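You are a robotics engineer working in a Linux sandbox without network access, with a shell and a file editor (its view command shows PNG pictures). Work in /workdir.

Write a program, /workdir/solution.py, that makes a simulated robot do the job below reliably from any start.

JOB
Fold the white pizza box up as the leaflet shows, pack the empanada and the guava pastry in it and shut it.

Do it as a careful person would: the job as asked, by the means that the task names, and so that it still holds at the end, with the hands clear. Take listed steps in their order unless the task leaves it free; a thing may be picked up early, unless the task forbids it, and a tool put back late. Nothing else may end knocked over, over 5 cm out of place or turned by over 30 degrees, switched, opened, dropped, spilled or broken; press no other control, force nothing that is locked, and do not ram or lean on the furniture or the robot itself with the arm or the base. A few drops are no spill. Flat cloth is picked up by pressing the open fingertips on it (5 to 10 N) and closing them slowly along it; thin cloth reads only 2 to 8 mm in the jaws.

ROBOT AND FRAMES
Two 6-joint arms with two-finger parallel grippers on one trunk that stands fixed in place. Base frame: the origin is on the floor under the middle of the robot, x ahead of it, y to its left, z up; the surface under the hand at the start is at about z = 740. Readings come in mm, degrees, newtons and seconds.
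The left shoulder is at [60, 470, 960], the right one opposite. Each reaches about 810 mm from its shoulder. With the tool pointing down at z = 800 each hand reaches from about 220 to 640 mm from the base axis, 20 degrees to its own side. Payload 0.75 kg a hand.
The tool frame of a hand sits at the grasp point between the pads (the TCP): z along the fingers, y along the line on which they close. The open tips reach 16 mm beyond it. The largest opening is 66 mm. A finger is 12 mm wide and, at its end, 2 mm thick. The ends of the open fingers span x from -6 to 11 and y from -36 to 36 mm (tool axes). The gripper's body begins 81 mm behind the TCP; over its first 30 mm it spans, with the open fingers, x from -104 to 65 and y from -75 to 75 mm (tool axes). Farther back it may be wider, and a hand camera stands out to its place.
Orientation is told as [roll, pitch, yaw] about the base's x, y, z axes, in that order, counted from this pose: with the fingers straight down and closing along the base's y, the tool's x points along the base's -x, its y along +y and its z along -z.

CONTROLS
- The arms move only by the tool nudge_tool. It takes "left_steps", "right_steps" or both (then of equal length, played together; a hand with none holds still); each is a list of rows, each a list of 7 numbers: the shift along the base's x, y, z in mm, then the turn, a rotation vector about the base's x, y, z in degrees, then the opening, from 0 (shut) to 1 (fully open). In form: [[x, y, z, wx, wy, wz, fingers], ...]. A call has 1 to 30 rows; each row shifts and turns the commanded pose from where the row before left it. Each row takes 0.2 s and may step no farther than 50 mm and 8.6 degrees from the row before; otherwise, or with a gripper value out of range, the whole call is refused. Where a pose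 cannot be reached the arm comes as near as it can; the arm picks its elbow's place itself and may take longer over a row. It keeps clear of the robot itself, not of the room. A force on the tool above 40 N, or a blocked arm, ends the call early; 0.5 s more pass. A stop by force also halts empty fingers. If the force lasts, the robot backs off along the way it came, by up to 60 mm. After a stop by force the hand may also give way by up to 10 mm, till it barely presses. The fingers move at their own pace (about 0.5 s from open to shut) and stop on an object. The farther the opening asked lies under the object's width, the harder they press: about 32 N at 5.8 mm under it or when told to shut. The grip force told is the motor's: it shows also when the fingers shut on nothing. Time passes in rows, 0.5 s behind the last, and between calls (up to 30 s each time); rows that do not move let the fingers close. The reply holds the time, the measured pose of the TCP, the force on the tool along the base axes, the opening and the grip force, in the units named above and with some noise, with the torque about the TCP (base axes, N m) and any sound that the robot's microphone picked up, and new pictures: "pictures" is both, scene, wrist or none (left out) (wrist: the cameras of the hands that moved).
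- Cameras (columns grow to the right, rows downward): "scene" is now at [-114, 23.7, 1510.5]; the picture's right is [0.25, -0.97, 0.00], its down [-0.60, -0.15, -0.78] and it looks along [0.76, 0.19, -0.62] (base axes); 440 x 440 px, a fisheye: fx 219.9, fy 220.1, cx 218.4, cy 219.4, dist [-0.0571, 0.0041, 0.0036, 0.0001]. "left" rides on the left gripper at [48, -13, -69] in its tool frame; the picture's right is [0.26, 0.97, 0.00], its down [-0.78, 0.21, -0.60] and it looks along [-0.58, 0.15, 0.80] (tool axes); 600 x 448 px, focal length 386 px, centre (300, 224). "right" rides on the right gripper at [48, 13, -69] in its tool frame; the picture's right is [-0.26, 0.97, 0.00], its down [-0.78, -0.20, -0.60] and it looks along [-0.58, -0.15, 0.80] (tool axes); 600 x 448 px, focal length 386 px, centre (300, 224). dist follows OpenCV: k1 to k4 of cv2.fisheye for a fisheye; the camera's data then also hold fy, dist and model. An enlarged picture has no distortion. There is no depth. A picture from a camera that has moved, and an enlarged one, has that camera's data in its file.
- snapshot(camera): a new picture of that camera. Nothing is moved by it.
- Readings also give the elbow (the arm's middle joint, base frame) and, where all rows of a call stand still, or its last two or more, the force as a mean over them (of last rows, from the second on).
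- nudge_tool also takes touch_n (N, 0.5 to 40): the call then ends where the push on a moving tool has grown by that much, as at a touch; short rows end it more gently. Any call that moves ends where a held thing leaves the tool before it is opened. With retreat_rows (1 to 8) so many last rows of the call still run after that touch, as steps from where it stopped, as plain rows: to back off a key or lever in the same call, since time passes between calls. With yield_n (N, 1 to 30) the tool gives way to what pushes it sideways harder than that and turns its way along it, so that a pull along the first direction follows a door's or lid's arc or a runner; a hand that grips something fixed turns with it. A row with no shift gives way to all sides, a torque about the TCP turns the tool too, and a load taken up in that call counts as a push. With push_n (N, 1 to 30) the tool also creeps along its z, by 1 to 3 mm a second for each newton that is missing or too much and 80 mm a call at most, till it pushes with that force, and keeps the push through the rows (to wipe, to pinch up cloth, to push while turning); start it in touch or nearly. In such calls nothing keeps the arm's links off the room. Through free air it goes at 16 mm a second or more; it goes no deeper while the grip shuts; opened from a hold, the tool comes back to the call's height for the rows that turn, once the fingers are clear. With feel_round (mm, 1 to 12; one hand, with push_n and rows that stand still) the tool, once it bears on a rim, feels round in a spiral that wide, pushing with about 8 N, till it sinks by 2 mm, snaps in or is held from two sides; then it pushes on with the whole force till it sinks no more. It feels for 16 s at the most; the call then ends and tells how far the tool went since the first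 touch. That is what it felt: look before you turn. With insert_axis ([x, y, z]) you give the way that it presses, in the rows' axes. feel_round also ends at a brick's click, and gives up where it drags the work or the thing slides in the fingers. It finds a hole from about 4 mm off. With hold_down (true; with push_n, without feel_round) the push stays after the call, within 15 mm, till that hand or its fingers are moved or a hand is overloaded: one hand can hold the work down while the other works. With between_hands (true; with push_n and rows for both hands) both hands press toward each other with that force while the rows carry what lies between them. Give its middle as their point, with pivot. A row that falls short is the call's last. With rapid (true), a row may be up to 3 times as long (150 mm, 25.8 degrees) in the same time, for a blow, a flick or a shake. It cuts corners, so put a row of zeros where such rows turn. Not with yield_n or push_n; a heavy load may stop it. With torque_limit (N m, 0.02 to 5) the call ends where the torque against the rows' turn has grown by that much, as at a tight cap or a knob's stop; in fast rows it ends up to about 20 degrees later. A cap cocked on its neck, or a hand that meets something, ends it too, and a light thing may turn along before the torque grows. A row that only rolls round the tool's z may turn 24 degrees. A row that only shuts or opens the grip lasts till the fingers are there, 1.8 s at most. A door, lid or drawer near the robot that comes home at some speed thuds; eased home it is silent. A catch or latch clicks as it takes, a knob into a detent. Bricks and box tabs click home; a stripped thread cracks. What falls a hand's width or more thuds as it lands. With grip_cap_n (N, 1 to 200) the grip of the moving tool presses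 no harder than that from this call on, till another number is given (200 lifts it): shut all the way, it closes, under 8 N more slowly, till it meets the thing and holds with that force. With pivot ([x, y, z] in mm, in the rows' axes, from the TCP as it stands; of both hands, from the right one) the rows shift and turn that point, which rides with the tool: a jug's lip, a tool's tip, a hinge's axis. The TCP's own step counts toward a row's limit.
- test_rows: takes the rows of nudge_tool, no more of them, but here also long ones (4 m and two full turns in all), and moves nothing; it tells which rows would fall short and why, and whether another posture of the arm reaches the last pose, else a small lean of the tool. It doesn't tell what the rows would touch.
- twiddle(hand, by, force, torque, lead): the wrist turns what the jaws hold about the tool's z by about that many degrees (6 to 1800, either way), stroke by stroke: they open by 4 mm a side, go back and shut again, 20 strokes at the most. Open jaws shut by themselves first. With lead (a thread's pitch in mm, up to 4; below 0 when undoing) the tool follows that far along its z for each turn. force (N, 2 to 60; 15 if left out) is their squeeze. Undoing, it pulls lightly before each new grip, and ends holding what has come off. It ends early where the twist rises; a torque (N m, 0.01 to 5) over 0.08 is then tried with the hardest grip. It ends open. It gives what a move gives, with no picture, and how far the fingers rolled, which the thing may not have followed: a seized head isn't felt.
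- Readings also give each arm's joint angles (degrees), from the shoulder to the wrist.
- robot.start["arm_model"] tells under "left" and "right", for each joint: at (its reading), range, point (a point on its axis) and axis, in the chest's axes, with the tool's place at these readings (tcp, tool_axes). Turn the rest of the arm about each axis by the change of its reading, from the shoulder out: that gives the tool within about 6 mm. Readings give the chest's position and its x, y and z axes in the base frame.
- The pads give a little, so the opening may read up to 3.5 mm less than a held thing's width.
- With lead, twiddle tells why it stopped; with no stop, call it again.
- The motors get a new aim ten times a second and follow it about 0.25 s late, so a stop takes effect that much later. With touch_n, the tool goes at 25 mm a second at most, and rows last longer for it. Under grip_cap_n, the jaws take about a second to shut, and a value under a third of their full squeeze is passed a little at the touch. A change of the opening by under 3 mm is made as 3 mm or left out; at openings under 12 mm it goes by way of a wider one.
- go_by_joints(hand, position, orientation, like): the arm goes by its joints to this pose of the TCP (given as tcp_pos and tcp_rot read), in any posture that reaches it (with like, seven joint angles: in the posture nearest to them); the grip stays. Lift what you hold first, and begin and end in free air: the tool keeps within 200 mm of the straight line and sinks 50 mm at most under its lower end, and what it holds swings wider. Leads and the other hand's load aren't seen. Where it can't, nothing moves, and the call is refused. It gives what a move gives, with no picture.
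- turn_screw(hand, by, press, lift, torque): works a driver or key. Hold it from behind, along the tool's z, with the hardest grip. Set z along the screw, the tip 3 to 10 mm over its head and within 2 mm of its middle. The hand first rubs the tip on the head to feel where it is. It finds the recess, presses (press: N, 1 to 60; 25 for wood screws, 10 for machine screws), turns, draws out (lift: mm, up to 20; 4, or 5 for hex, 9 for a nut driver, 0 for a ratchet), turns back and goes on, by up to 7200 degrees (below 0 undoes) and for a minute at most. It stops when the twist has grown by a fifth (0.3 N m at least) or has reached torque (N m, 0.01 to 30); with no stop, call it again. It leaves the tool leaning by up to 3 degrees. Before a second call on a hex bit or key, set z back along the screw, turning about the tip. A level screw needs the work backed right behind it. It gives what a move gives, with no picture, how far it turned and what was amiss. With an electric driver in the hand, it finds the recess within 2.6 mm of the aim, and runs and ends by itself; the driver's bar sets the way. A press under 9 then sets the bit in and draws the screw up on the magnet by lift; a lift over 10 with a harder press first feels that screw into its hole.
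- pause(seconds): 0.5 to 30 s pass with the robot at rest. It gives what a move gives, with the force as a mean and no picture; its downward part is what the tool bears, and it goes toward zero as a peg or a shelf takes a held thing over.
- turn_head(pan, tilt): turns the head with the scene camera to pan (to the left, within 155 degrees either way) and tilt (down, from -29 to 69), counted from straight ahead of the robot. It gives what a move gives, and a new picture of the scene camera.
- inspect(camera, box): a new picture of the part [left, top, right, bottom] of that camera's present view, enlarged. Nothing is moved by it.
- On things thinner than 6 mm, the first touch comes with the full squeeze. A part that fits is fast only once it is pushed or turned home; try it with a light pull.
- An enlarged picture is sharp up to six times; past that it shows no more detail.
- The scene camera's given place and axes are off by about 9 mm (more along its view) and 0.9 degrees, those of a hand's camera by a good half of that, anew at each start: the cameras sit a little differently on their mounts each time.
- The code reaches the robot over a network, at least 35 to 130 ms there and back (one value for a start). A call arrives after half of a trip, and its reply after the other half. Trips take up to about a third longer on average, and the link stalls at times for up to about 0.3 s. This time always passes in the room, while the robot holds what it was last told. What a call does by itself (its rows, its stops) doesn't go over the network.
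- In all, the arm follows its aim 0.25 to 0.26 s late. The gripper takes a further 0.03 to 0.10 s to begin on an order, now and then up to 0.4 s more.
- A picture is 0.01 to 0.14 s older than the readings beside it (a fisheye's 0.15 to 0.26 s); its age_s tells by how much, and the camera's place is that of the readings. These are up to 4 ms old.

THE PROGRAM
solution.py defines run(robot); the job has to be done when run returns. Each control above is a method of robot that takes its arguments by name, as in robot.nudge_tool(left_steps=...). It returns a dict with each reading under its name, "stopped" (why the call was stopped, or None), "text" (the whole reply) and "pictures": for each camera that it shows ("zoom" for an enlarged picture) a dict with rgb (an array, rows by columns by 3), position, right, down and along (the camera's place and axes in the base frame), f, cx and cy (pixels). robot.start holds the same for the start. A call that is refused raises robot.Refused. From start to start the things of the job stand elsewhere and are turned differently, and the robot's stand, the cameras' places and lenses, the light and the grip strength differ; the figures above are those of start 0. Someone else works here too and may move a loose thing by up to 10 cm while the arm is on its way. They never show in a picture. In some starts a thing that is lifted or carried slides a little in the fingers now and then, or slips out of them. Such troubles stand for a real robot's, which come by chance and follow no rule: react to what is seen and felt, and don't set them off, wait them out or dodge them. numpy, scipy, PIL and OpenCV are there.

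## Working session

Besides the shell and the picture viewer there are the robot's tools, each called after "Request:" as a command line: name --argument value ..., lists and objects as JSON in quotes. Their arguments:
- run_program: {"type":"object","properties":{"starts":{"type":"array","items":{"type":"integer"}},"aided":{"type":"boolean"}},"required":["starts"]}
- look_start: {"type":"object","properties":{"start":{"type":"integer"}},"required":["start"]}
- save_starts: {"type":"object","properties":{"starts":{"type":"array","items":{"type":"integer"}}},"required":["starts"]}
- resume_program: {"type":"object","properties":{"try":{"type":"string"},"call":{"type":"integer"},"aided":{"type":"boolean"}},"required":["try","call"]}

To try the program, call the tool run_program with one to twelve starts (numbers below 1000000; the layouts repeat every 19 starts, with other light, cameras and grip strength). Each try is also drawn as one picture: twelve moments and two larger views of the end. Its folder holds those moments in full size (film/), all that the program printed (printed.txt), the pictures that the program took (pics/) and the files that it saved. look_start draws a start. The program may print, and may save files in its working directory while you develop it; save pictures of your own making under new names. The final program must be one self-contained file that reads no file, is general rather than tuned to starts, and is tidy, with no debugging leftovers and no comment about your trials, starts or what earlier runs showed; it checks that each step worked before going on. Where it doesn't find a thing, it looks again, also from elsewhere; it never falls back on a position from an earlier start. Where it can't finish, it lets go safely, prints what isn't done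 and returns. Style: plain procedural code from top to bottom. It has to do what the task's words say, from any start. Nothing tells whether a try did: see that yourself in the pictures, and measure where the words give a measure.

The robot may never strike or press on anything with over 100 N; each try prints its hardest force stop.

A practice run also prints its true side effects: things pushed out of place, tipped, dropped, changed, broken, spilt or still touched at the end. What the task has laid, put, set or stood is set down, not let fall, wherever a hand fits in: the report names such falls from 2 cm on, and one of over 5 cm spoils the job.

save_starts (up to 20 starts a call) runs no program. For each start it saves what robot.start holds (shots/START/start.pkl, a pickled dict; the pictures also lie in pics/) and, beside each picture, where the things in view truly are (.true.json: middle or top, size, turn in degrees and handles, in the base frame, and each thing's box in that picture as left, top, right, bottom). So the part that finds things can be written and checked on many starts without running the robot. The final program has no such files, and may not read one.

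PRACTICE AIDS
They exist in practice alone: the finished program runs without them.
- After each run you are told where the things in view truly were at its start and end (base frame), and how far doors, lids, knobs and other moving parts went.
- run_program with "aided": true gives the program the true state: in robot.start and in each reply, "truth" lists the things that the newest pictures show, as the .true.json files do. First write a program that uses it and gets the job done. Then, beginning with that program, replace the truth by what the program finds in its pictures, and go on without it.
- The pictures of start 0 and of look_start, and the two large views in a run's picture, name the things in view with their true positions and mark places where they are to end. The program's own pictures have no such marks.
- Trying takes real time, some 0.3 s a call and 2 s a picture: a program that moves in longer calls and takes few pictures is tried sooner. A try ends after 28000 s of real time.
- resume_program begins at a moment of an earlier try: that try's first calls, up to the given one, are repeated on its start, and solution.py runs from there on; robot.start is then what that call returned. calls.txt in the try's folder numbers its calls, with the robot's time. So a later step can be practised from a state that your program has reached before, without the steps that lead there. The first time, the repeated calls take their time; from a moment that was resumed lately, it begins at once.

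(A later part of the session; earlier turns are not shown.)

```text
truly, parts that move: white pizza box right side turns from 90 (shut) to 0 (open) degrees: 0 at the start, 0 to 140.4 on the way, 88.8 at the end; white pizza box right back ear turns from 90 (shut) to 0 (open) degrees: 0 at the start, -12.2 to 107.7 on the way, 55 at the end; white pizza box back wall turns from 90 (shut) to 0 (open) degrees: -0 at the start, -0.6 to 0.2 on the way, 0.1 at the end; white pizza box right front ear turns from 90 (shut) to 0 (open) degrees: -0 at the start, -12.3 to 142.6 on the way, 89.6 at the end; white pizza box front wall turns from 90 (shut) to 0 (open) degrees: -0 at the start, -0.1 to 90.5 on the way, 89.5 at the end; white pizza box inner wall turns from 90 (shut) to 0 (open) degrees: 0 at the start, 0 to 110.6 on the way, 99.9 at the end; white pizza box wall top turns from 90 (shut) to 0 (open) degrees: -0 at the start, -0 to 98.4 on the way, 79.1 at the end; white pizza box right lid wing turns from 90 (shut) to 0 (open) degrees: 0 at the start, 0 to 0.3 on the way, 0.2 at the end

start 175: the program ran to its end; ended at 352 s after 162 calls; force stops 0; side effects: none; picture: runs/119_start175/film.png
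truly, at the start (base frame, mm): white pizza box middle [292.0, 44.0, 741.0], turned 35.0 degrees; empanada middle [334.0, -317.0, 755.0], turned -65.0 degrees; white pizza box inside top [291.0, 45.0, 743.0], turned 35.0 degrees; guava pastry middle [428.0, -285.0, 755.0], turned -75.0 degrees; white pizza box front wall middle [356.0, -47.0, 741.0], turned to -0.0 degrees (shut 90.0, open 0.0); white pizza box left side middle [206.0, -17.0, 741.0], turned to 0.0 degrees (shut 90.0, open 0.0); white pizza box left front ear middle [270.0, -109.0, 741.0], turned to -0.0 degrees (shut 90.0, open 0.0); white pizza box wall top middle [372.0, -69.0, 741.0], turned to -0.0 degrees (shut 90.0, open 0.0); white pizza box inner wall middle [387.0, -91.0, 741.0], turned to -0.0 degrees (shut 90.0, open 0.0); white pizza box right side middle [379.0, 105.0, 741.0], turned to -0.0 degrees (shut 90.0, open 0.0); white pizza box right front ear middle [443.0, 13.0, 741.0], turned to -0.0 degrees (shut 90.0, open 0.0); white pizza box back wall middle [228.0, 135.0, 741.0], turned to -0.0 degrees (shut 90.0, open 0.0); white pizza box right back ear middle [315.0, 195.0, 741.0], turned to 0.0 degrees (shut 90.0, open 0.0); small baking sheet middle [381.0, -301.0, 744.0], turned -71.0 degrees; white pizza box lid middle [168.0, 221.0, 741.0], turned to -0.0 degrees (shut 90.0, open 0.0); pizza box leaflet middle [629.0, 5.0, 873.0], turned -91.0 degrees
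truly, at the end (base frame, mm): white pizza box middle [323.0, 83.0, 741.0], turned -3.0 degrees; empanada middle [334.0, -317.0, 755.0], turned -65.0 degrees; white pizza box inside top [323.0, 85.0, 743.0], turned -3.0 degrees; guava pastry middle [428.0, -285.0, 755.0], turned -75.0 degrees; small baking sheet middle [381.0, -301.0, 744.0], turned -71.0 degrees; white pizza box lid flap middle [341.0, 400.0, 742.0], turned to 0.0 degrees (shut 90.0, open 0.0); white pizza box lid middle [335.0, 299.0, 741.0], turned to -0.0 degrees (shut 90.0, open 0.0); white pizza box left lid wing middle [240.0, 307.0, 742.0], turned to 0.1 degrees (shut 90.0, open 0.0); white pizza box right lid wing middle [431.0, 297.0, 742.0], turned to 0.2 degrees (shut 90.0, open 0.0); white pizza box left back ear middle [269.0, 184.0, 766.0], turned to 55.7 degrees (shut 90.0, open 0.0); white pizza box right back ear middle [388.0, 178.0, 766.0], turned to 55.0 degrees (shut 90.0, open 0.0); white pizza box back wall middle [329.0, 194.0, 741.0], turned to -0.0 degrees (shut 90.0, open 0.0); sauce lid middle [430.0, 602.0, 754.0], turned -90.0 degrees; white pizza box left side middle [241.0, 87.0, 766.0], turned to 88.8 degrees (shut 90.0, open 0.0); white pizza box right side middle [405.0, 78.0, 766.0], turned to 88.8 degrees (shut 90.0, open 0.0); drying board middle [435.0, 640.0, 751.0], turned -90.0 degrees
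truly, parts that move: white pizza box front wall turns from 90 (shut) to 0 (open) degrees: -0 at the start, -0.1 to 90.6 on the way, 89.5 at the end; white pizza box left side turns from 90 (shut) to 0 (open) degrees: 0 at the start, 0 to 146.7 on the way, 88.8 at the end; white pizza box left front ear turns from 90 (shut) to 0 (open) degrees: -0 at the start, -27.9 to 146.3 on the way, 89.6 at the end; white pizza box wall top turns from 90 (shut) to 0 (open) degrees: -0 at the start, -0 to 98.5 on the way, 79.2 at the end; white pizza box inner wall turns from 90 (shut) to 0 (open) degrees: -0 at the start, -0 to 110.2 on the way, 99.8 at the end; white pizza box right side turns from 90 (shut) to 0 (open) degrees: -0 at the start, -0 to 142.3 on the way, 88.8 at the end; white pizza box right front ear turns from 90 (shut) to 0 (open) degrees: -0 at the start, -17.1 to 139.8 on the way, 89.6 at the end; white pizza box back wall turns from 90 (shut) to 0 (open) degrees: -0 at the start, -0.2 to 0.2 on the way, -0 at the end

start 176: the program ran to its end; ended at 348 s after 167 calls; force stops 1, the hardest at 40 N; side effects: none; picture: runs/119_start176/film.png
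truly, at the start (base frame, mm): white pizza box middle [305.0, 177.0, 741.0], turned 43.0 degrees; empanada middle [463.0, -180.0, 755.0], turned 101.0 degrees; white pizza box inside top [304.0, 178.0, 743.0], turned 43.0 degrees; guava pastry middle [364.0, -189.0, 755.0], turned 91.0 degrees; white pizza box right side middle [382.0, 249.0, 741.0], turned to -0.0 degrees (shut 90.0, open 0.0); white pizza box right front ear middle [459.0, 167.0, 741.0], turned to -0.0 degrees (shut 90.0, open 0.0); white pizza box front wall middle [381.0, 96.0, 741.0], turned to -0.0 degrees (shut 90.0, open 0.0); white pizza box wall top middle [400.0, 76.0, 741.0], turned to -0.0 degrees (shut 90.0, open 0.0); white pizza box right back ear middle [307.0, 330.0, 741.0], turned to 0.0 degrees (shut 90.0, open 0.0); white pizza box inner wall middle [418.0, 57.0, 741.0], turned to -0.0 degrees (shut 90.0, open 0.0); white pizza box back wall middle [229.0, 258.0, 741.0], turned to -0.0 degrees (shut 90.0, open 0.0); white pizza box left side middle [228.0, 105.0, 741.0], turned to 0.0 degrees (shut 90.0, open 0.0); white pizza box left front ear middle [305.0, 23.0, 741.0], turned to -0.0 degrees (shut 90.0, open 0.0); white pizza box right lid wing middle [225.0, 403.0, 741.0], turned to 0.0 degrees (shut 90.0, open 0.0); white pizza box lid middle [157.0, 335.0, 741.0], turned to -0.0 degrees (shut 90.0, open 0.0); pizza box leaflet middle [686.0, 86.0, 873.0], turned -83.0 degrees
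truly, at the end (base frame, mm): white pizza box middle [338.0, 76.0, 741.0], turned -4.0 degrees; empanada middle [463.0, -180.0, 755.0], turned 101.0 degrees; white pizza box inside top [338.0, 77.0, 743.0], turned -4.0 degrees; guava pastry middle [364.0, -189.0, 755.0], turned 91.0 degrees; white pizza box lid flap middle [361.0, 392.0, 742.0], turned to 0.0 degrees (shut 90.0, open 0.0); white pizza box lid middle [354.0, 291.0, 741.0], turned to -0.0 degrees (shut 90.0, open 0.0); white pizza box left lid wing middle [259.0, 301.0, 742.0], turned to 0.2 degrees (shut 90.0, open 0.0); white pizza box right lid wing middle [450.0, 287.0, 742.0], turned to 0.2 degrees (shut 90.0, open 0.0); white pizza box left back ear middle [286.0, 178.0, 766.0], turned to 54.9 degrees (shut 90.0, open 0.0); white pizza box right back ear middle [405.0, 170.0, 766.0], turned to 54.4 degrees (shut 90.0, open 0.0); white pizza box back wall middle [346.0, 186.0, 741.0], turned to 0.0 degrees (shut 90.0, open 0.0); small baking sheet middle [413.0, -185.0, 744.0], turned 95.0 degrees; white pizza box left side middle [256.0, 82.0, 766.0], turned to 88.8 degrees (shut 90.0, open 0.0); white pizza box right side middle [420.0, 70.0, 766.0], turned to 88.8 degrees (shut 90.0, open 0.0); white pizza box wall top middle [332.0, -8.0, 790.0], turned to 79.5 degrees (shut 90.0, open 0.0); white pizza box front wall middle [332.0, -11.0, 766.0], turned to 89.5 degrees (shut 90.0, open 0.0)
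truly, parts that move: white pizza box right side turns from 90 (shut) to 0 (open) degrees: -0 at the start, -0 to 142.2 on the way, 88.8 at the end; white pizza box right front ear turns from 90 (shut) to 0 (open) degrees: -0 at the start, -16.8 to 139.4 on the way, 89.6 at the end; white pizza box front wall turns from 90 (shut) to 0 (open) degrees: -0 at the start, -0.3 to 90.9 on the way, 89.5 at the end; white pizza box wall top turns from 90 (shut) to 0 (open) degrees: -0 at the start, -0 to 98.7 on the way, 79.5 at the end; white pizza box right back ear turns from 90 (shut) to 0 (open) degrees: 0 at the start, -16.8 to 107 on the way, 54.4 at the end; white pizza box inner wall turns from 90 (shut) to 0 (open) degrees: -0 at the start, -0 to 107.6 on the way, 99.5 at the end; white pizza box back wall turns from 90 (shut) to 0 (open) degrees: -0 at the start, -0.4 to 0.3 on the way, 0 at the end; white pizza box left side turns from 90 (shut) to 0 (open) degrees: 0 at the start, 0 to 146.8 on the way, 88.8 at the end

start 177: the program ran to its end; ended at 345 s after 171 calls; force stops 0; side effects: none; picture: runs/119_start177/film.png
truly, at the start (base frame, mm): white pizza box middle [354.0, 127.0, 741.0], turned 26.0 degrees; empanada middle [369.0, -212.0, 755.0], turned -63.0 degrees; white pizza box inside top [354.0, 128.0, 743.0], turned 26.0 degrees; guava pastry middle [462.0, -176.0, 755.0], turned -73.0 degrees; white pizza box left side middle [259.0, 80.0, 741.0], turned to 0.0 degrees (shut 90.0, open 0.0); white pizza box front wall middle [403.0, 27.0, 741.0], turned to -0.0 degrees (shut 90.0, open 0.0); white pizza box left front ear middle [309.0, -21.0, 741.0], turned to -0.0 degrees (shut 90.0, open 0.0); white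 pizza box wall top middle [415.0, 3.0, 741.0], turned to -0.0 degrees (shut 90.0, open 0.0); white pizza box back wall middle [306.0, 226.0, 741.0], turned to -0.0 degrees (shut 90.0, open 0.0); white pizza box right side middle [449.0, 173.0, 741.0], turned to 0.0 degrees (shut 90.0, open 0.0); white pizza box inner wall middle [427.0, -22.0, 741.0], turned to 0.0 degrees (shut 90.0, open 0.0); small baking sheet middle [415.0, -194.0, 744.0], turned -69.0 degrees; white pizza box right front ear middle [499.0, 72.0, 741.0], turned to -0.0 degrees (shut 90.0, open 0.0); white pizza box right back ear middle [401.0, 272.0, 741.0], turned to 0.0 degrees (shut 90.0, open 0.0); white pizza box lid middle [259.0, 321.0, 741.0], turned to 0.0 degrees (shut 90.0, open 0.0); white pizza box right lid wing middle [344.0, 366.0, 741.0], turned to 0.0 degrees (shut 90.0, open 0.0)
truly, at the end (base frame, mm): white pizza box middle [327.0, 85.0, 741.0], turned -4.0 degrees; empanada middle [369.0, -212.0, 755.0], turned -63.0 degrees; white pizza box inside top [327.0, 86.0, 743.0], turned -4.0 degrees; guava pastry middle [462.0, -176.0, 755.0], turned -73.0 degrees; white pizza box lid flap middle [349.0, 401.0, 742.0], turned to 0.0 degrees (shut 90.0, open 0.0); white pizza box lid middle [342.0, 300.0, 741.0], turned to 0.0 degrees (shut 90.0, open 0.0); white pizza box left lid wing middle [246.0, 310.0, 742.0], turned to 0.3 degrees (shut 90.0, open 0.0); white pizza box right lid wing middle [437.0, 297.0, 742.0], turned to 0.3 degrees (shut 90.0, open 0.0); white pizza box left back ear middle [274.0, 187.0, 766.0], turned to 55.2 degrees (shut 90.0, open 0.0); small baking sheet middle [415.0, -194.0, 744.0], turned -69.0 degrees; white pizza box right back ear middle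 [393.0, 179.0, 766.0], turned to 54.8 degrees (shut 90.0, open 0.0); white pizza box back wall middle [334.0, 195.0, 741.0], turned to -0.0 degrees (shut 90.0, open 0.0); white pizza box left side middle [245.0, 90.0, 766.0], turned to 88.8 degrees (shut 90.0, open 0.0); white pizza box right side middle [408.0, 79.0, 766.0], turned to 88.8 degrees (shut 90.0, open 0.0); white pizza box wall top middle [321.0, 1.0, 790.0], turned to 79.1 degrees (shut 90.0, open 0.0); white pizza box front wall middle [321.0, -2.0, 766.0], turned to 89.5 degrees (shut 90.0, open 0.0)
truly, parts that move: white pizza box left side turns from 90 (shut) to 0 (open) degrees: 0 at the start, 0 to 147.1 on the way, 88.8 at the end; white pizza box front wall turns from 90 (shut) to 0 (open) degrees: -0 at the start, -0.2 to 90.4 on the way, 89.5 at the end; white pizza box left front ear turns from 90 (shut) to 0 (open) degrees: -0 at the start, -29.3 to 143.3 on the way, 89.6 at the end; white pizza box wall top turns from 90 (shut) to 0 (open) degrees: -0 at the start, -0 to 98 on the way, 79.1 at the end; white pizza box back wall turns from 90 (shut) to 0 (open) degrees: -0 at the start, -0.2 to 0.2 on the way, -0 at the end; white pizza box right side turns from 90 (shut) to 0 (open) degrees: 0 at the start, 0 to 142.2 on the way, 88.8 at the end; white pizza box inner wall turns from 90 (shut) to 0 (open) degrees: 0 at the start, 0 to 109.5 on the way, 99.9 at the end; white pizza box right front ear turns from 90 (shut) to 0 (open) degrees: -0 at the start, -17.2 to 138.5 on the way, 89.6 at the end

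start 178: the program ran to its end; ended at 428 s after 205 calls; force stops 1, the hardest at 40 N; side effects: none; picture: runs/119_start178/film.png
truly, at the start (base frame, mm): white pizza box middle [339.0, 181.0, 741.0], turned -19.0 degrees; empanada middle [492.0, -68.0, 755.0], turned 139.0 degrees; white pizza box inside top [339.0, 183.0, 743.0], turned -19.0 degrees; guava pastry middle [418.0, -136.0, 755.0], turned 129.0 degrees; white pizza box back wall middle [375.0, 286.0, 741.0], turned to -0.0 degrees (shut 90.0, open 0.0); white pizza box right back ear middle [474.0, 251.0, 741.0], turned to 0.0 degrees (shut 90.0, open 0.0); white pizza box lid middle [409.0, 386.0, 741.0], turned to 0.0 degrees (shut 90.0, open 0.0); white pizza box right lid wing middle [501.0, 357.0, 741.0], turned to 0.0 degrees (shut 90.0, open 0.0); white pizza box right side middle [439.0, 147.0, 741.0], turned to 0.0 degrees (shut 90.0, open 0.0); white pizza box left back ear middle [275.0, 320.0, 741.0], turned to 0.0 degrees (shut 90.0, open 0.0); white pizza box left lid wing middle [320.0, 420.0, 741.0], turned to 0.0 degrees (shut 90.0, open 0.0); white pizza box lid flap middle [442.0, 481.0, 741.0], turned to 0.0 degrees (shut 90.0, open 0.0); white pizza box left side middle [239.0, 216.0, 741.0], turned to 0.0 degrees (shut 90.0, open 0.0); pizza box leaflet middle [710.0, 271.0, 873.0], turned -90.0 degrees; white pizza box front wall middle [303.0, 77.0, 741.0], turned to -0.0 degrees (shut 90.0, open 0.0); white pizza box inner wall middle [285.0, 25.0, 741.0], turned to 0.0 degrees (shut 90.0, open 0.0)
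truly, at the end (base frame, mm): white pizza box middle [333.0, 74.0, 741.0], turned -9.0 degrees; empanada middle [492.0, -69.0, 755.0], turned 138.0 degrees; white pizza box inside top [334.0, 76.0, 743.0], turned -9.0 degrees; guava pastry middle [418.0, -136.0, 755.0], turned 128.0 degrees; white pizza box lid flap middle [383.0, 387.0, 742.0], turned to 0.0 degrees (shut 90.0, open 0.0); white pizza box lid middle [367.0, 288.0, 741.0], turned to -0.0 degrees (shut 90.0, open 0.0); white pizza box left lid wing middle [273.0, 306.0, 742.0], turned to 0.1 degrees (shut 90.0, open 0.0); white pizza box right lid wing middle [462.0, 276.0, 742.0], turned to 0.2 degrees (shut 90.0, open 0.0); white pizza box left back ear middle [290.0, 181.0, 766.0], turned to 54.9 degrees (shut 90.0, open 0.0); white pizza box back wall middle [351.0, 183.0, 741.0], turned to 0.0 degrees (shut 90.0, open 0.0); white pizza box right back ear middle [408.0, 162.0, 766.0], turned to 55.2 degrees (shut 90.0, open 0.0); white pizza box left side middle [252.0, 87.0, 766.0], turned to 88.8 degrees (shut 90.0, open 0.0); white pizza box right side middle [414.0, 61.0, 766.0], turned to 88.8 degrees (shut 90.0, open 0.0); small baking sheet middle [455.0, -102.0, 744.0], turned 132.0 degrees; white pizza box wall top middle [320.0, -8.0, 790.0], turned to 79.4 degrees (shut 90.0, open 0.0); pizza box leaflet middle [710.0, 271.0, 873.0], turned -90.0 degrees
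truly, parts that move: white pizza box back wall turns from 90 (shut) to 0 (open) degrees: -0 at the start, -0.7 to 0.3 on the way, 0 at the end; white pizza box right back ear turns from 90 (shut) to 0 (open) degrees: 0 at the start, -17 to 108.4 on the way, 55.2 at the end; white pizza box lid turns from 90 (shut) to 0 (open) degrees: 0 at the start, -0.2 to 0 on the way, -0 at the end; white pizza box right lid wing turns from 90 (shut) to 0 (open) degrees: 0 at the start, 0 to 0.2 on the way, 0.2 at the end; white pizza box right side turns from 90 (shut) to 0 (open) degrees: 0 at the start, 0 to 142.2 on the way, 88.8 at the end; white pizza box left back ear turns from 90 (shut) to 0 (open) degrees: 0 at the start, -29.5 to 108 on the way, 54.9 at the end; white pizza box left lid wing turns from 90 (shut) to 0 (open) degrees: 0 at the start, 0 to 0.2 on the way, 0.1 at the end; white pizza box lid flap turns from 90 (shut) to 0 (open) degrees: 0 at the start, 0 to 0 on the way, 0 at the end

start 179: the program ran to its end; ended at 351 s after 167 calls; force stops 0; side effects: none; picture: runs/119_start179/film.png
truly, at the start (base frame, mm): white pizza box middle [331.0, 32.0, 741.0], turned -17.0 degrees; empanada middle [445.0, -243.0, 755.0], turned 108.0 degrees; white pizza box inside top [332.0, 33.0, 743.0], turned -17.0 degrees; guava pastry middle [348.0, -264.0, 755.0], turned 98.0 degrees; small baking sheet middle [397.0, -253.0, 744.0], turned 102.0 degrees; white pizza box left side middle [230.0, 62.0, 741.0], turned to 0.0 degrees (shut 90.0, open 0.0); white pizza box front wall middle [299.0, -74.0, 741.0], turned to -0.0 degrees (shut 90.0, open 0.0); white pizza box wall top middle [291.0, -101.0, 741.0], turned to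 -0.0 degrees (shut 90.0, open 0.0); white pizza box back wall middle [363.0, 138.0, 741.0], turned to -0.0 degrees (shut 90.0, open 0.0); white pizza box inner wall middle [283.0, -126.0, 741.0], turned to 0.0 degrees (shut 90.0, open 0.0); white pizza box right side middle [432.0, 1.0, 741.0], turned to 0.0 degrees (shut 90.0, open 0.0); white pizza box left back ear middle [262.0, 168.0, 741.0], turned to 0.0 degrees (shut 90.0, open 0.0); white pizza box right front ear middle [400.0, -107.0, 741.0], turned to -0.0 degrees (shut 90.0, open 0.0); white pizza box right back ear middle [464.0, 107.0, 741.0], turned to 0.0 degrees (shut 90.0, open 0.0); white pizza box lid middle [394.0, 239.0, 741.0], turned to 0.0 degrees (shut 90.0, open 0.0); white pizza box left lid wing middle [303.0, 269.0, 741.0], turned to 0.0 degrees (shut 90.0, open 0.0)
truly, at the end (base frame, mm): white pizza box middle [327.0, 81.0, 742.0], turned -4.0 degrees; empanada middle [445.0, -243.0, 755.0], turned 108.0 degrees; white pizza box inside top [327.0, 83.0, 743.0], turned -4.0 degrees; guava pastry middle [348.0, -264.0, 755.0], turned 98.0 degrees; white pizza box lid flap middle [351.0, 398.0, 742.0], turned to 0.0 degrees (shut 90.0, open 0.0); small baking sheet middle [397.0, -253.0, 744.0], turned 102.0 degrees; white pizza box lid middle [343.0, 297.0, 741.0], turned to 0.0 degrees (shut 90.0, open 0.0); white pizza box left lid wing middle [248.0, 307.0, 742.0], turned to 0.3 degrees (shut 90.0, open 0.0); white pizza box right lid wing middle [439.0, 293.0, 742.0], turned to 0.3 degrees (shut 90.0, open 0.0); white pizza box left back ear middle [275.0, 184.0, 766.0], turned to 55.2 degrees (shut 90.0, open 0.0); white pizza box right back ear middle [394.0, 175.0, 766.0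], turned to 55.0 degrees (shut 90.0, open 0.0); white pizza box back wall middle [335.0, 192.0, 742.0], turned to -0.0 degrees (shut 90.0, open 0.0); white pizza box left side middle [245.0, 88.0, 766.0], turned to 88.8 degrees (shut 90.0, open 0.0); white pizza box right side middle [409.0, 75.0, 766.0], turned to 88.8 degrees (shut 90.0, open 0.0); sauce lid middle [430.0, 652.0, 754.0], turned -90.0 degrees; white pizza box wall top middle [321.0, -2.0, 790.0], turned to 79.4 degrees (shut 90.0, open 0.0)
truly, parts that move: white pizza box left side turns from 90 (shut) to 0 (open) degrees: 0 at the start, 0 to 147.2 on the way, 88.8 at the end; white pizza box front wall turns from 90 (shut) to 0 (open) degrees: -0 at the start, -0.2 to 90.5 on the way, 89.5 at the end; white pizza box wall top turns from 90 (shut) to 0 (open) degrees: -0 at the start, -0 to 98.3 on the way, 79.4 at the end; white pizza box back wall turns from 90 (shut) to 0 (open) degrees: -0 at the start, -0.2 to 0.2 on the way, -0 at the end; white pizza box inner wall turns from 90 (shut) to 0 (open) degrees: 0 at the start, 0 to 106.4 on the way, 99.6 at the end; white pizza box right side turns from 90 (shut) to 0 (open) degrees: 0 at the start, 0 to 141.3 on the way, 88.8 at the end; white pizza box left back ear turns from 90 (shut) to 0 (open) degrees: 0 at the start, -29.7 to 108 on the way, 55.2 at the end; white pizza box right front ear turns from 90 (shut) to 0 (open) degrees: -0 at the start, -14.1 to 139.8 on the way, 89.6 at the end

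start 180: the program ran to its end; ended at 338 s after 161 calls; force stops 0; side effects: none; picture: runs/119_start180/film.png
truly, at the start (base frame, mm): white pizza box middle [366.0, 150.0, 741.0], turned -13.0 degrees; empanada middle [306.0, -184.0, 755.0], turned -84.0 degrees; white pizza box inside top [367.0, 152.0, 743.0], turned -13.0 degrees; guava pastry middle [406.0, -183.0, 755.0], turned -94.0 degrees; white pizza box back wall middle [391.0, 258.0, 741.0], turned to -0.0 degrees (shut 90.0, open 0.0); white pizza box right side middle [469.0, 127.0, 741.0], turned to 0.0 degrees (shut 90.0, open 0.0); white pizza box left side middle [263.0, 174.0, 741.0], turned to 0.0 degrees (shut 90.0, open 0.0); white pizza box right back ear middle [494.0, 235.0, 741.0], turned to 0.0 degrees (shut 90.0, open 0.0); white pizza box front wall middle [342.0, 42.0, 741.0], turned to -0.0 degrees (shut 90.0, open 0.0); white pizza box left back ear middle [288.0, 281.0, 741.0], turned to 0.0 degrees (shut 90.0, open 0.0); white pizza box wall top middle [336.0, 16.0, 741.0], turned to -0.0 degrees (shut 90.0, open 0.0); white pizza box right front ear middle [444.0, 17.0, 741.0], turned to -0.0 degrees (shut 90.0, open 0.0); white pizza box left front ear middle [239.0, 64.0, 741.0], turned to -0.0 degrees (shut 90.0, open 0.0); white pizza box inner wall middle [330.0, -11.0, 741.0], turned to 0.0 degrees (shut 90.0, open 0.0); white pizza box lid middle [414.0, 361.0, 741.0], turned to 0.0 degrees (shut 90.0, open 0.0); small baking sheet middle [356.0, -184.0, 744.0], turned -90.0 degrees
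truly, at the end (base frame, mm): white pizza box middle [330.0, 81.0, 742.0], turned -4.0 degrees; empanada middle [306.0, -184.0, 755.0], turned -84.0 degrees; white pizza box inside top [331.0, 83.0, 743.0], turned -4.0 degrees; guava pastry middle [406.0, -183.0, 755.0], turned -94.0 degrees; white pizza box lid flap middle [353.0, 397.0, 742.0], turned to 0.0 degrees (shut 90.0, open 0.0); white pizza box lid middle [346.0, 297.0, 741.0], turned to 0.0 degrees (shut 90.0, open 0.0); white pizza box left lid wing middle [251.0, 307.0, 742.0], turned to 0.1 degrees (shut 90.0, open 0.0); white pizza box right lid wing middle [441.0, 293.0, 742.0], turned to 0.1 degrees (shut 90.0, open 0.0); small baking sheet middle [356.0, -184.0, 744.0], turned -90.0 degrees; white pizza box left back ear middle [278.0, 184.0, 766.0], turned to 54.7 degrees (shut 90.0, open 0.0); white pizza box right back ear middle [397.0, 175.0, 766.0], turned to 54.9 degrees (shut 90.0, open 0.0); white pizza box back wall middle [338.0, 191.0, 742.0], turned to -0.0 degrees (shut 90.0, open 0.0); white pizza box left side middle [249.0, 87.0, 766.0], turned to 88.8 degrees (shut 90.0, open 0.0); white pizza box right side middle [412.0, 75.0, 766.0], turned to 88.8 degrees (shut 90.0, open 0.0); white pizza box wall top middle [325.0, -2.0, 790.0], turned to 79.3 degrees (shut 90.0, open 0.0); white pizza box front wall middle [324.0, -6.0, 766.0], turned to 89.5 degrees (shut 90.0, open 0.0)
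truly, parts that move: white pizza box back wall turns from 90 (shut) to 0 (open) degrees: -0 at the start, -0.6 to 0.2 on the way, -0 at the end; white pizza box right side turns from 90 (shut) to 0 (open) degrees: 0 at the start, 0 to 141 on the way, 88.8 at the end; white pizza box left side turns from 90 (shut) to 0 (open) degrees: 0 at the start, 0 to 145.1 on the way, 88.8 at the end; white pizza box right back ear turns from 90 (shut) to 0 (open) degrees: 0 at the start, -13.5 to 107.9 on the way, 54.9 at the end; white pizza box front wall turns from 90 (shut) to 0 (open) degrees: -0 at the start, -0.2 to 90.4 on the way, 89.5 at the end; white pizza box left back ear turns from 90 (shut) to 0 (open) degrees: 0 at the start, -24.9 to 107.5 on the way, 54.7 at the end; white pizza box wall top turns from 90 (shut) to 0 (open) degrees: -0 at the start, -0 to 98 on the way, 79.3 at the end; white pizza box right front ear turns from 90 (shut) to 0 (open) degrees: -0 at the start, -13.5 to 144.4 on the way, 89.6 at the end

start 181: the program ran to its end; ended at 339 s after 166 calls; force stops 0; side effects: none; picture: runs/119_start181/film.png
truly, at the start (base frame, mm): white pizza box middle [367.0, 1.0, 741.0], turned 6.0 degrees; empanada middle [392.0, -307.0, 755.0], turned 102.0 degrees; white pizza box inside top [367.0, 3.0, 743.0], turned 6.0 degrees; guava pastry middle [292.0, -318.0, 755.0], turned 92.0 degrees; white pizza box back wall middle [355.0, 111.0, 741.0], turned to -0.0 degrees (shut 90.0, open 0.0); white pizza box left side middle [262.0, -11.0, 741.0], turned to 0.0 degrees (shut 90.0, open 0.0); white pizza box right side middle [472.0, 13.0, 741.0], turned to 0.0 degrees (shut 90.0, open 0.0); white pizza box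 left back ear middle [250.0, 99.0, 741.0], turned to 0.0 degrees (shut 90.0, open 0.0); white pizza box front wall middle [380.0, -109.0, 741.0], turned to -0.0 degrees (shut 90.0, open 0.0); white pizza box right back ear middle [460.0, 122.0, 741.0], turned to 0.0 degrees (shut 90.0, open 0.0); white pizza box wall top middle [383.0, -136.0, 741.0], turned to -0.0 degrees (shut 90.0, open 0.0); white pizza box left front ear middle [275.0, -123.0, 741.0], turned to -0.0 degrees (shut 90.0, open 0.0); white pizza box right front ear middle [485.0, -99.0, 741.0], turned to -0.0 degrees (shut 90.0, open 0.0); white pizza box lid middle [343.0, 216.0, 741.0], turned to 0.0 degrees (shut 90.0, open 0.0); white pizza box inner wall middle [386.0, -163.0, 741.0], turned to 0.0 degrees (shut 90.0, open 0.0); pizza box leaflet middle [632.0, -28.0, 873.0], turned -75.0 degrees
truly, at the end (base frame, mm): white pizza box middle [333.0, 79.0, 741.0], turned -4.0 degrees; empanada middle [392.0, -307.0, 755.0], turned 102.0 degrees; white pizza box inside top [333.0, 81.0, 743.0], turned -4.0 degrees; guava pastry middle [292.0, -318.0, 755.0], turned 92.0 degrees; small baking sheet middle [342.0, -313.0, 744.0], turned 96.0 degrees; white pizza box lid flap middle [356.0, 396.0, 742.0], turned to 0.0 degrees (shut 90.0, open 0.0); white pizza box lid middle [349.0, 295.0, 741.0], turned to -0.0 degrees (shut 90.0, open 0.0); white pizza box left lid wing middle [254.0, 305.0, 742.0], turned to 0.3 degrees (shut 90.0, open 0.0); white pizza box right lid wing middle [444.0, 291.0, 742.0], turned to 0.3 degrees (shut 90.0, open 0.0); white pizza box left back ear middle [280.0, 182.0, 766.0], turned to 54.2 degrees (shut 90.0, open 0.0); white pizza box right back ear middle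 [400.0, 174.0, 766.0], turned to 54.2 degrees (shut 90.0, open 0.0); white pizza box back wall middle [341.0, 190.0, 741.0], turned to 0.0 degrees (shut 90.0, open 0.0); sauce lid middle [380.0, 602.0, 754.0], turned -90.0 degrees; white pizza box left side middle [251.0, 85.0, 766.0], turned to 88.8 degrees (shut 90.0, open 0.0); white pizza box right side middle [415.0, 73.0, 766.0], turned to 88.8 degrees (shut 90.0, open 0.0); pot divider middle [435.0, 640.0, 766.0], turned -90.0 degrees
truly, parts that move: white pizza box back wall turns from 90 (shut) to 0 (open) degrees: -0 at the start, -0.4 to 0.2 on the way, 0 at the end; white pizza box left side turns from 90 (shut) to 0 (open) degrees: 0 at the start, 0 to 147.5 on the way, 88.8 at the end; white pizza box right side turns from 90 (shut) to 0 (open) degrees: 0 at the start, 0 to 141.9 on the way, 88.8 at the end; white pizza box left back ear turns from 90 (shut) to 0 (open) degrees: 0 at the start, -31.1 to 106.7 on the way, 54.2 at the end; white pizza box front wall turns from 90 (shut) to 0 (open) degrees: -0 at the start, -0.1 to 90.8 on the way, 89.5 at the end; white pizza box right back ear turns from 90 (shut) to 0 (open) degrees: 0 at the start, -15.8 to 106.8 on the way, 54.2 at the end; white pizza box wall top turns from 90 (shut) to 0 (open) degrees: -0 at the start, -0 to 98.7 on the way, 79.7 at the end; white pizza box left front ear turns from 90 (shut) to 0 (open) degrees: -0 at the start, -31.2 to 146.1 on the way, 89.6 at the end

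start 182: the program ran to its end; ended at 344 s after 162 calls; force stops 0; side effects: none; picture: runs/119_start182/film.png
truly, at the start (base frame, mm): white pizza box middle [260.0, 144.0, 741.0], turned -3.0 degrees; empanada middle [298.0, -145.0, 755.0], turned -84.0 degrees; white pizza box inside top [260.0, 145.0, 743.0], turned -3.0 degrees; guava pastry middle [398.0, -146.0, 755.0], turned -94.0 degrees; small baking sheet middle [348.0, -146.0, 744.0], turned -90.0 degrees; white pizza box inner wall middle [253.0, -21.0, 741.0], turned to 0.0 degrees (shut 90.0, open 0.0); white pizza box front wall middle [255.0, 33.0, 741.0], turned to -0.0 degrees (shut 90.0, open 0.0); white pizza box right side middle [366.0, 139.0, 741.0], turned to 0.0 degrees (shut 90.0, open 0.0); white pizza box wall top middle [254.0, 6.0, 741.0], turned to -0.0 degrees (shut 90.0, open 0.0); white pizza box right front ear middle [360.0, 26.0, 741.0], turned to -0.0 degrees (shut 90.0, open 0.0); white pizza box back wall middle [265.0, 254.0, 741.0], turned to -0.0 degrees (shut 90.0, open 0.0); white pizza box right back ear middle [370.0, 249.0, 741.0], turned to 0.0 degrees (shut 90.0, open 0.0); white pizza box lid middle [270.0, 360.0, 741.0], turned to 0.0 degrees (shut 90.0, open 0.0); pizza box leaflet middle [613.0, 124.0, 873.0], turned -87.0 degrees; white pizza box right lid wing middle [365.0, 358.0, 741.0], turned to 0.0 degrees (shut 90.0, open 0.0)
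truly, at the end (base frame, mm): white pizza box middle [332.0, 81.0, 741.0], turned -3.0 degrees; empanada middle [328.0, -148.0, 755.0], turned -88.0 degrees; white pizza box inside top [333.0, 83.0, 743.0], turned -3.0 degrees; guava pastry middle [398.0, -146.0, 755.0], turned -94.0 degrees; white pizza box lid flap middle [348.0, 398.0, 742.0], turned to 0.0 degrees (shut 90.0, open 0.0); white pizza box lid middle [343.0, 297.0, 741.0], turned to -0.0 degrees (shut 90.0, open 0.0); white pizza box right lid wing middle [438.0, 296.0, 742.0], turned to 0.2 degrees (shut 90.0, open 0.0); white pizza box left lid wing middle [247.0, 305.0, 742.0], turned to 0.2 degrees (shut 90.0, open 0.0); white pizza box right back ear middle [397.0, 177.0, 766.0], turned to 54.7 degrees (shut 90.0, open 0.0); white pizza box left back ear middle [277.0, 182.0, 766.0], turned to 54.8 degrees (shut 90.0, open 0.0); white pizza box back wall middle [338.0, 192.0, 741.0], turned to 0.0 degrees (shut 90.0, open 0.0); small baking sheet middle [348.0, -146.0, 744.0], turned -90.0 degrees; white pizza box right side middle [414.0, 77.0, 766.0], turned to 88.8 degrees (shut 90.0, open 0.0); white pizza box left side middle [251.0, 85.0, 766.0], turned to 88.8 degrees (shut 90.0, open 0.0); pizza box leaflet middle [618.0, 121.0, 873.0], turned -88.0 degrees; white pizza box wall top middle [328.0, -3.0, 790.0], turned to 79.5 degrees (shut 90.0, open 0.0)
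truly, parts that move: white pizza box inner wall turns from 90 (shut) to 0 (open) degrees: 0 at the start, 0 to 106.4 on the way, 99.5 at the end; white pizza box front wall turns from 90 (shut) to 0 (open) degrees: -0 at the start, -0.2 to 90.5 on the way, 89.5 at the end; white pizza box right side turns from 90 (shut) to 0 (open) degrees: 0 at the start, 0 to 141.4 on the way, 88.8 at the end; white pizza box wall top turns from 90 (shut) to 0 (open) degrees: -0 at the start, -0 to 97.3 on the way, 79.5 at the end; white pizza box right front ear turns from 90 (shut) to 0 (open) degrees: -0 at the start, -14.3 to 143.1 on the way, 89.6 at the end; white pizza box back wall turns from 90 (shut) to 0 (open) degrees: -0 at the start, -0.3 to 0.4 on the way, 0 at the end; white pizza box right back ear turns from 90 (shut) to 0 (open) degrees: 0 at the start, -14.3 to 107.4 on the way, 54.7 at the end; white pizza box lid turns from 90 (shut) to 0 (open) degrees: 0 at the start, -0.4 to 0.1 on the way, -0 at the end

start 183: the program ran to its end; ended at 337 s after 163 calls; force stops 0; side effects: none; picture: runs/119_start183/film.png
truly, at the start (base frame, mm): white pizza box middle [401.0, 3.0, 741.0], turned -3.0 degrees; empanada middle [391.0, -322.0, 755.0], turned -77.0 degrees; white pizza box inside top [401.0, 4.0, 743.0], turned -3.0 degrees; guava pastry middle [490.0, -311.0, 755.0], turned -87.0 degrees; small baking sheet middle [441.0, -317.0, 744.0], turned -83.0 degrees; white pizza box left side middle [295.0, 9.0, 741.0], turned to 0.0 degrees (shut 90.0, open 0.0); white pizza box inner wall middle [391.0, -162.0, 741.0], turned to 0.0 degrees (shut 90.0, open 0.0); white pizza box left back ear middle [302.0, 119.0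, 741.0], turned to 0.0 degrees (shut 90.0, open 0.0); white pizza box wall top middle [393.0, -135.0, 741.0], turned to -0.0 degrees (shut 90.0, open 0.0); white pizza box left front ear middle [289.0, -103.0, 741.0], turned to -0.0 degrees (shut 90.0, open 0.0); white pizza box back wall middle [407.0, 113.0, 741.0], turned to -0.0 degrees (shut 90.0, open 0.0); white pizza box front wall middle [394.0, -108.0, 741.0], turned to -0.0 degrees (shut 90.0, open 0.0); white pizza box right front ear middle [500.0, -116.0, 741.0], turned to -0.0 degrees (shut 90.0, open 0.0); white pizza box left lid wing middle [318.0, 227.0, 741.0], turned to 0.0 degrees (shut 90.0, open 0.0); white pizza box right side middle [506.0, -4.0, 741.0], turned to 0.0 degrees (shut 90.0, open 0.0); white pizza box lid middle [413.0, 219.0, 741.0], turned to 0.0 degrees (shut 90.0, open 0.0)
truly, at the end (base frame, mm): white pizza box middle [330.0, 79.0, 742.0], turned -5.0 degrees; empanada middle [391.0, -322.0, 755.0], turned -77.0 degrees; white pizza box inside top [330.0, 81.0, 743.0], turned -5.0 degrees; guava pastry middle [490.0, -311.0, 755.0], turned -87.0 degrees; small baking sheet middle [441.0, -317.0, 744.0], turned -83.0 degrees; white pizza box lid flap middle [359.0, 395.0, 742.0], turned to 0.0 degrees (shut 90.0, open 0.0); white pizza box lid middle [350.0, 295.0, 741.0], turned to 0.0 degrees (shut 90.0, open 0.0); white pizza box left lid wing middle [255.0, 307.0, 742.0], turned to 0.2 degrees (shut 90.0, open 0.0); white pizza box right lid wing middle [445.0, 289.0, 742.0], turned to 0.2 degrees (shut 90.0, open 0.0); white pizza box left back ear middle [279.0, 183.0, 766.0], turned to 54.5 degrees (shut 90.0, open 0.0); white pizza box back wall middle [340.0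, 190.0, 742.0], turned to -0.0 degrees (shut 90.0, open 0.0); white pizza box right back ear middle [399.0, 172.0, 766.0], turned to 54.8 degrees (shut 90.0, open 0.0); white pizza box left side middle [248.0, 87.0, 766.0], turned to 88.8 degrees (shut 90.0, open 0.0); sauce lid middle [480.0, 602.0, 754.0], turned -90.0 degrees; white pizza box right side middle [411.0, 72.0, 766.0], turned to 88.8 degrees (shut 90.0, open 0.0); carrier lid middle [305.0, 660.0, 748.0], turned -90.0 degrees
truly, parts that move: white pizza box left side turns from 90 (shut) to 0 (open) degrees: 0 at the start, 0 to 146.6 on the way, 88.8 at the end; white pizza box inner wall turns from 90 (shut) to 0 (open) degrees: 0 at the start, 0 to 106.6 on the way, 99.9 at the end; white pizza box left back ear turns from 90 (shut) to 0 (open) degrees: 0 at the start, -27.9 to 107.3 on the way, 54.5 at the end; white pizza box wall top turns from 90 (shut) to 0 (open) degrees: -0 at the start, -0 to 98.7 on the way, 79.1 at the end; white pizza box left front ear turns from 90 (shut) to 0 (open) degrees: -0 at the start, -27.9 to 139.6 on the way, 89.6 at the end; white pizza box back wall turns from 90 (shut) to 0 (open) degrees: -0 at the start, -0.4 to 0.2 on the way, -0 at the end; white pizza box front wall turns from 90 (shut) to 0 (open) degrees: -0 at the start, -0.2 to 91.1 on the way, 89.5 at the end; white pizza box right front ear turns from 90 (shut) to 0 (open) degrees: -0 at the start, -14 to 145.2 on the way, 89.6 at the end
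```

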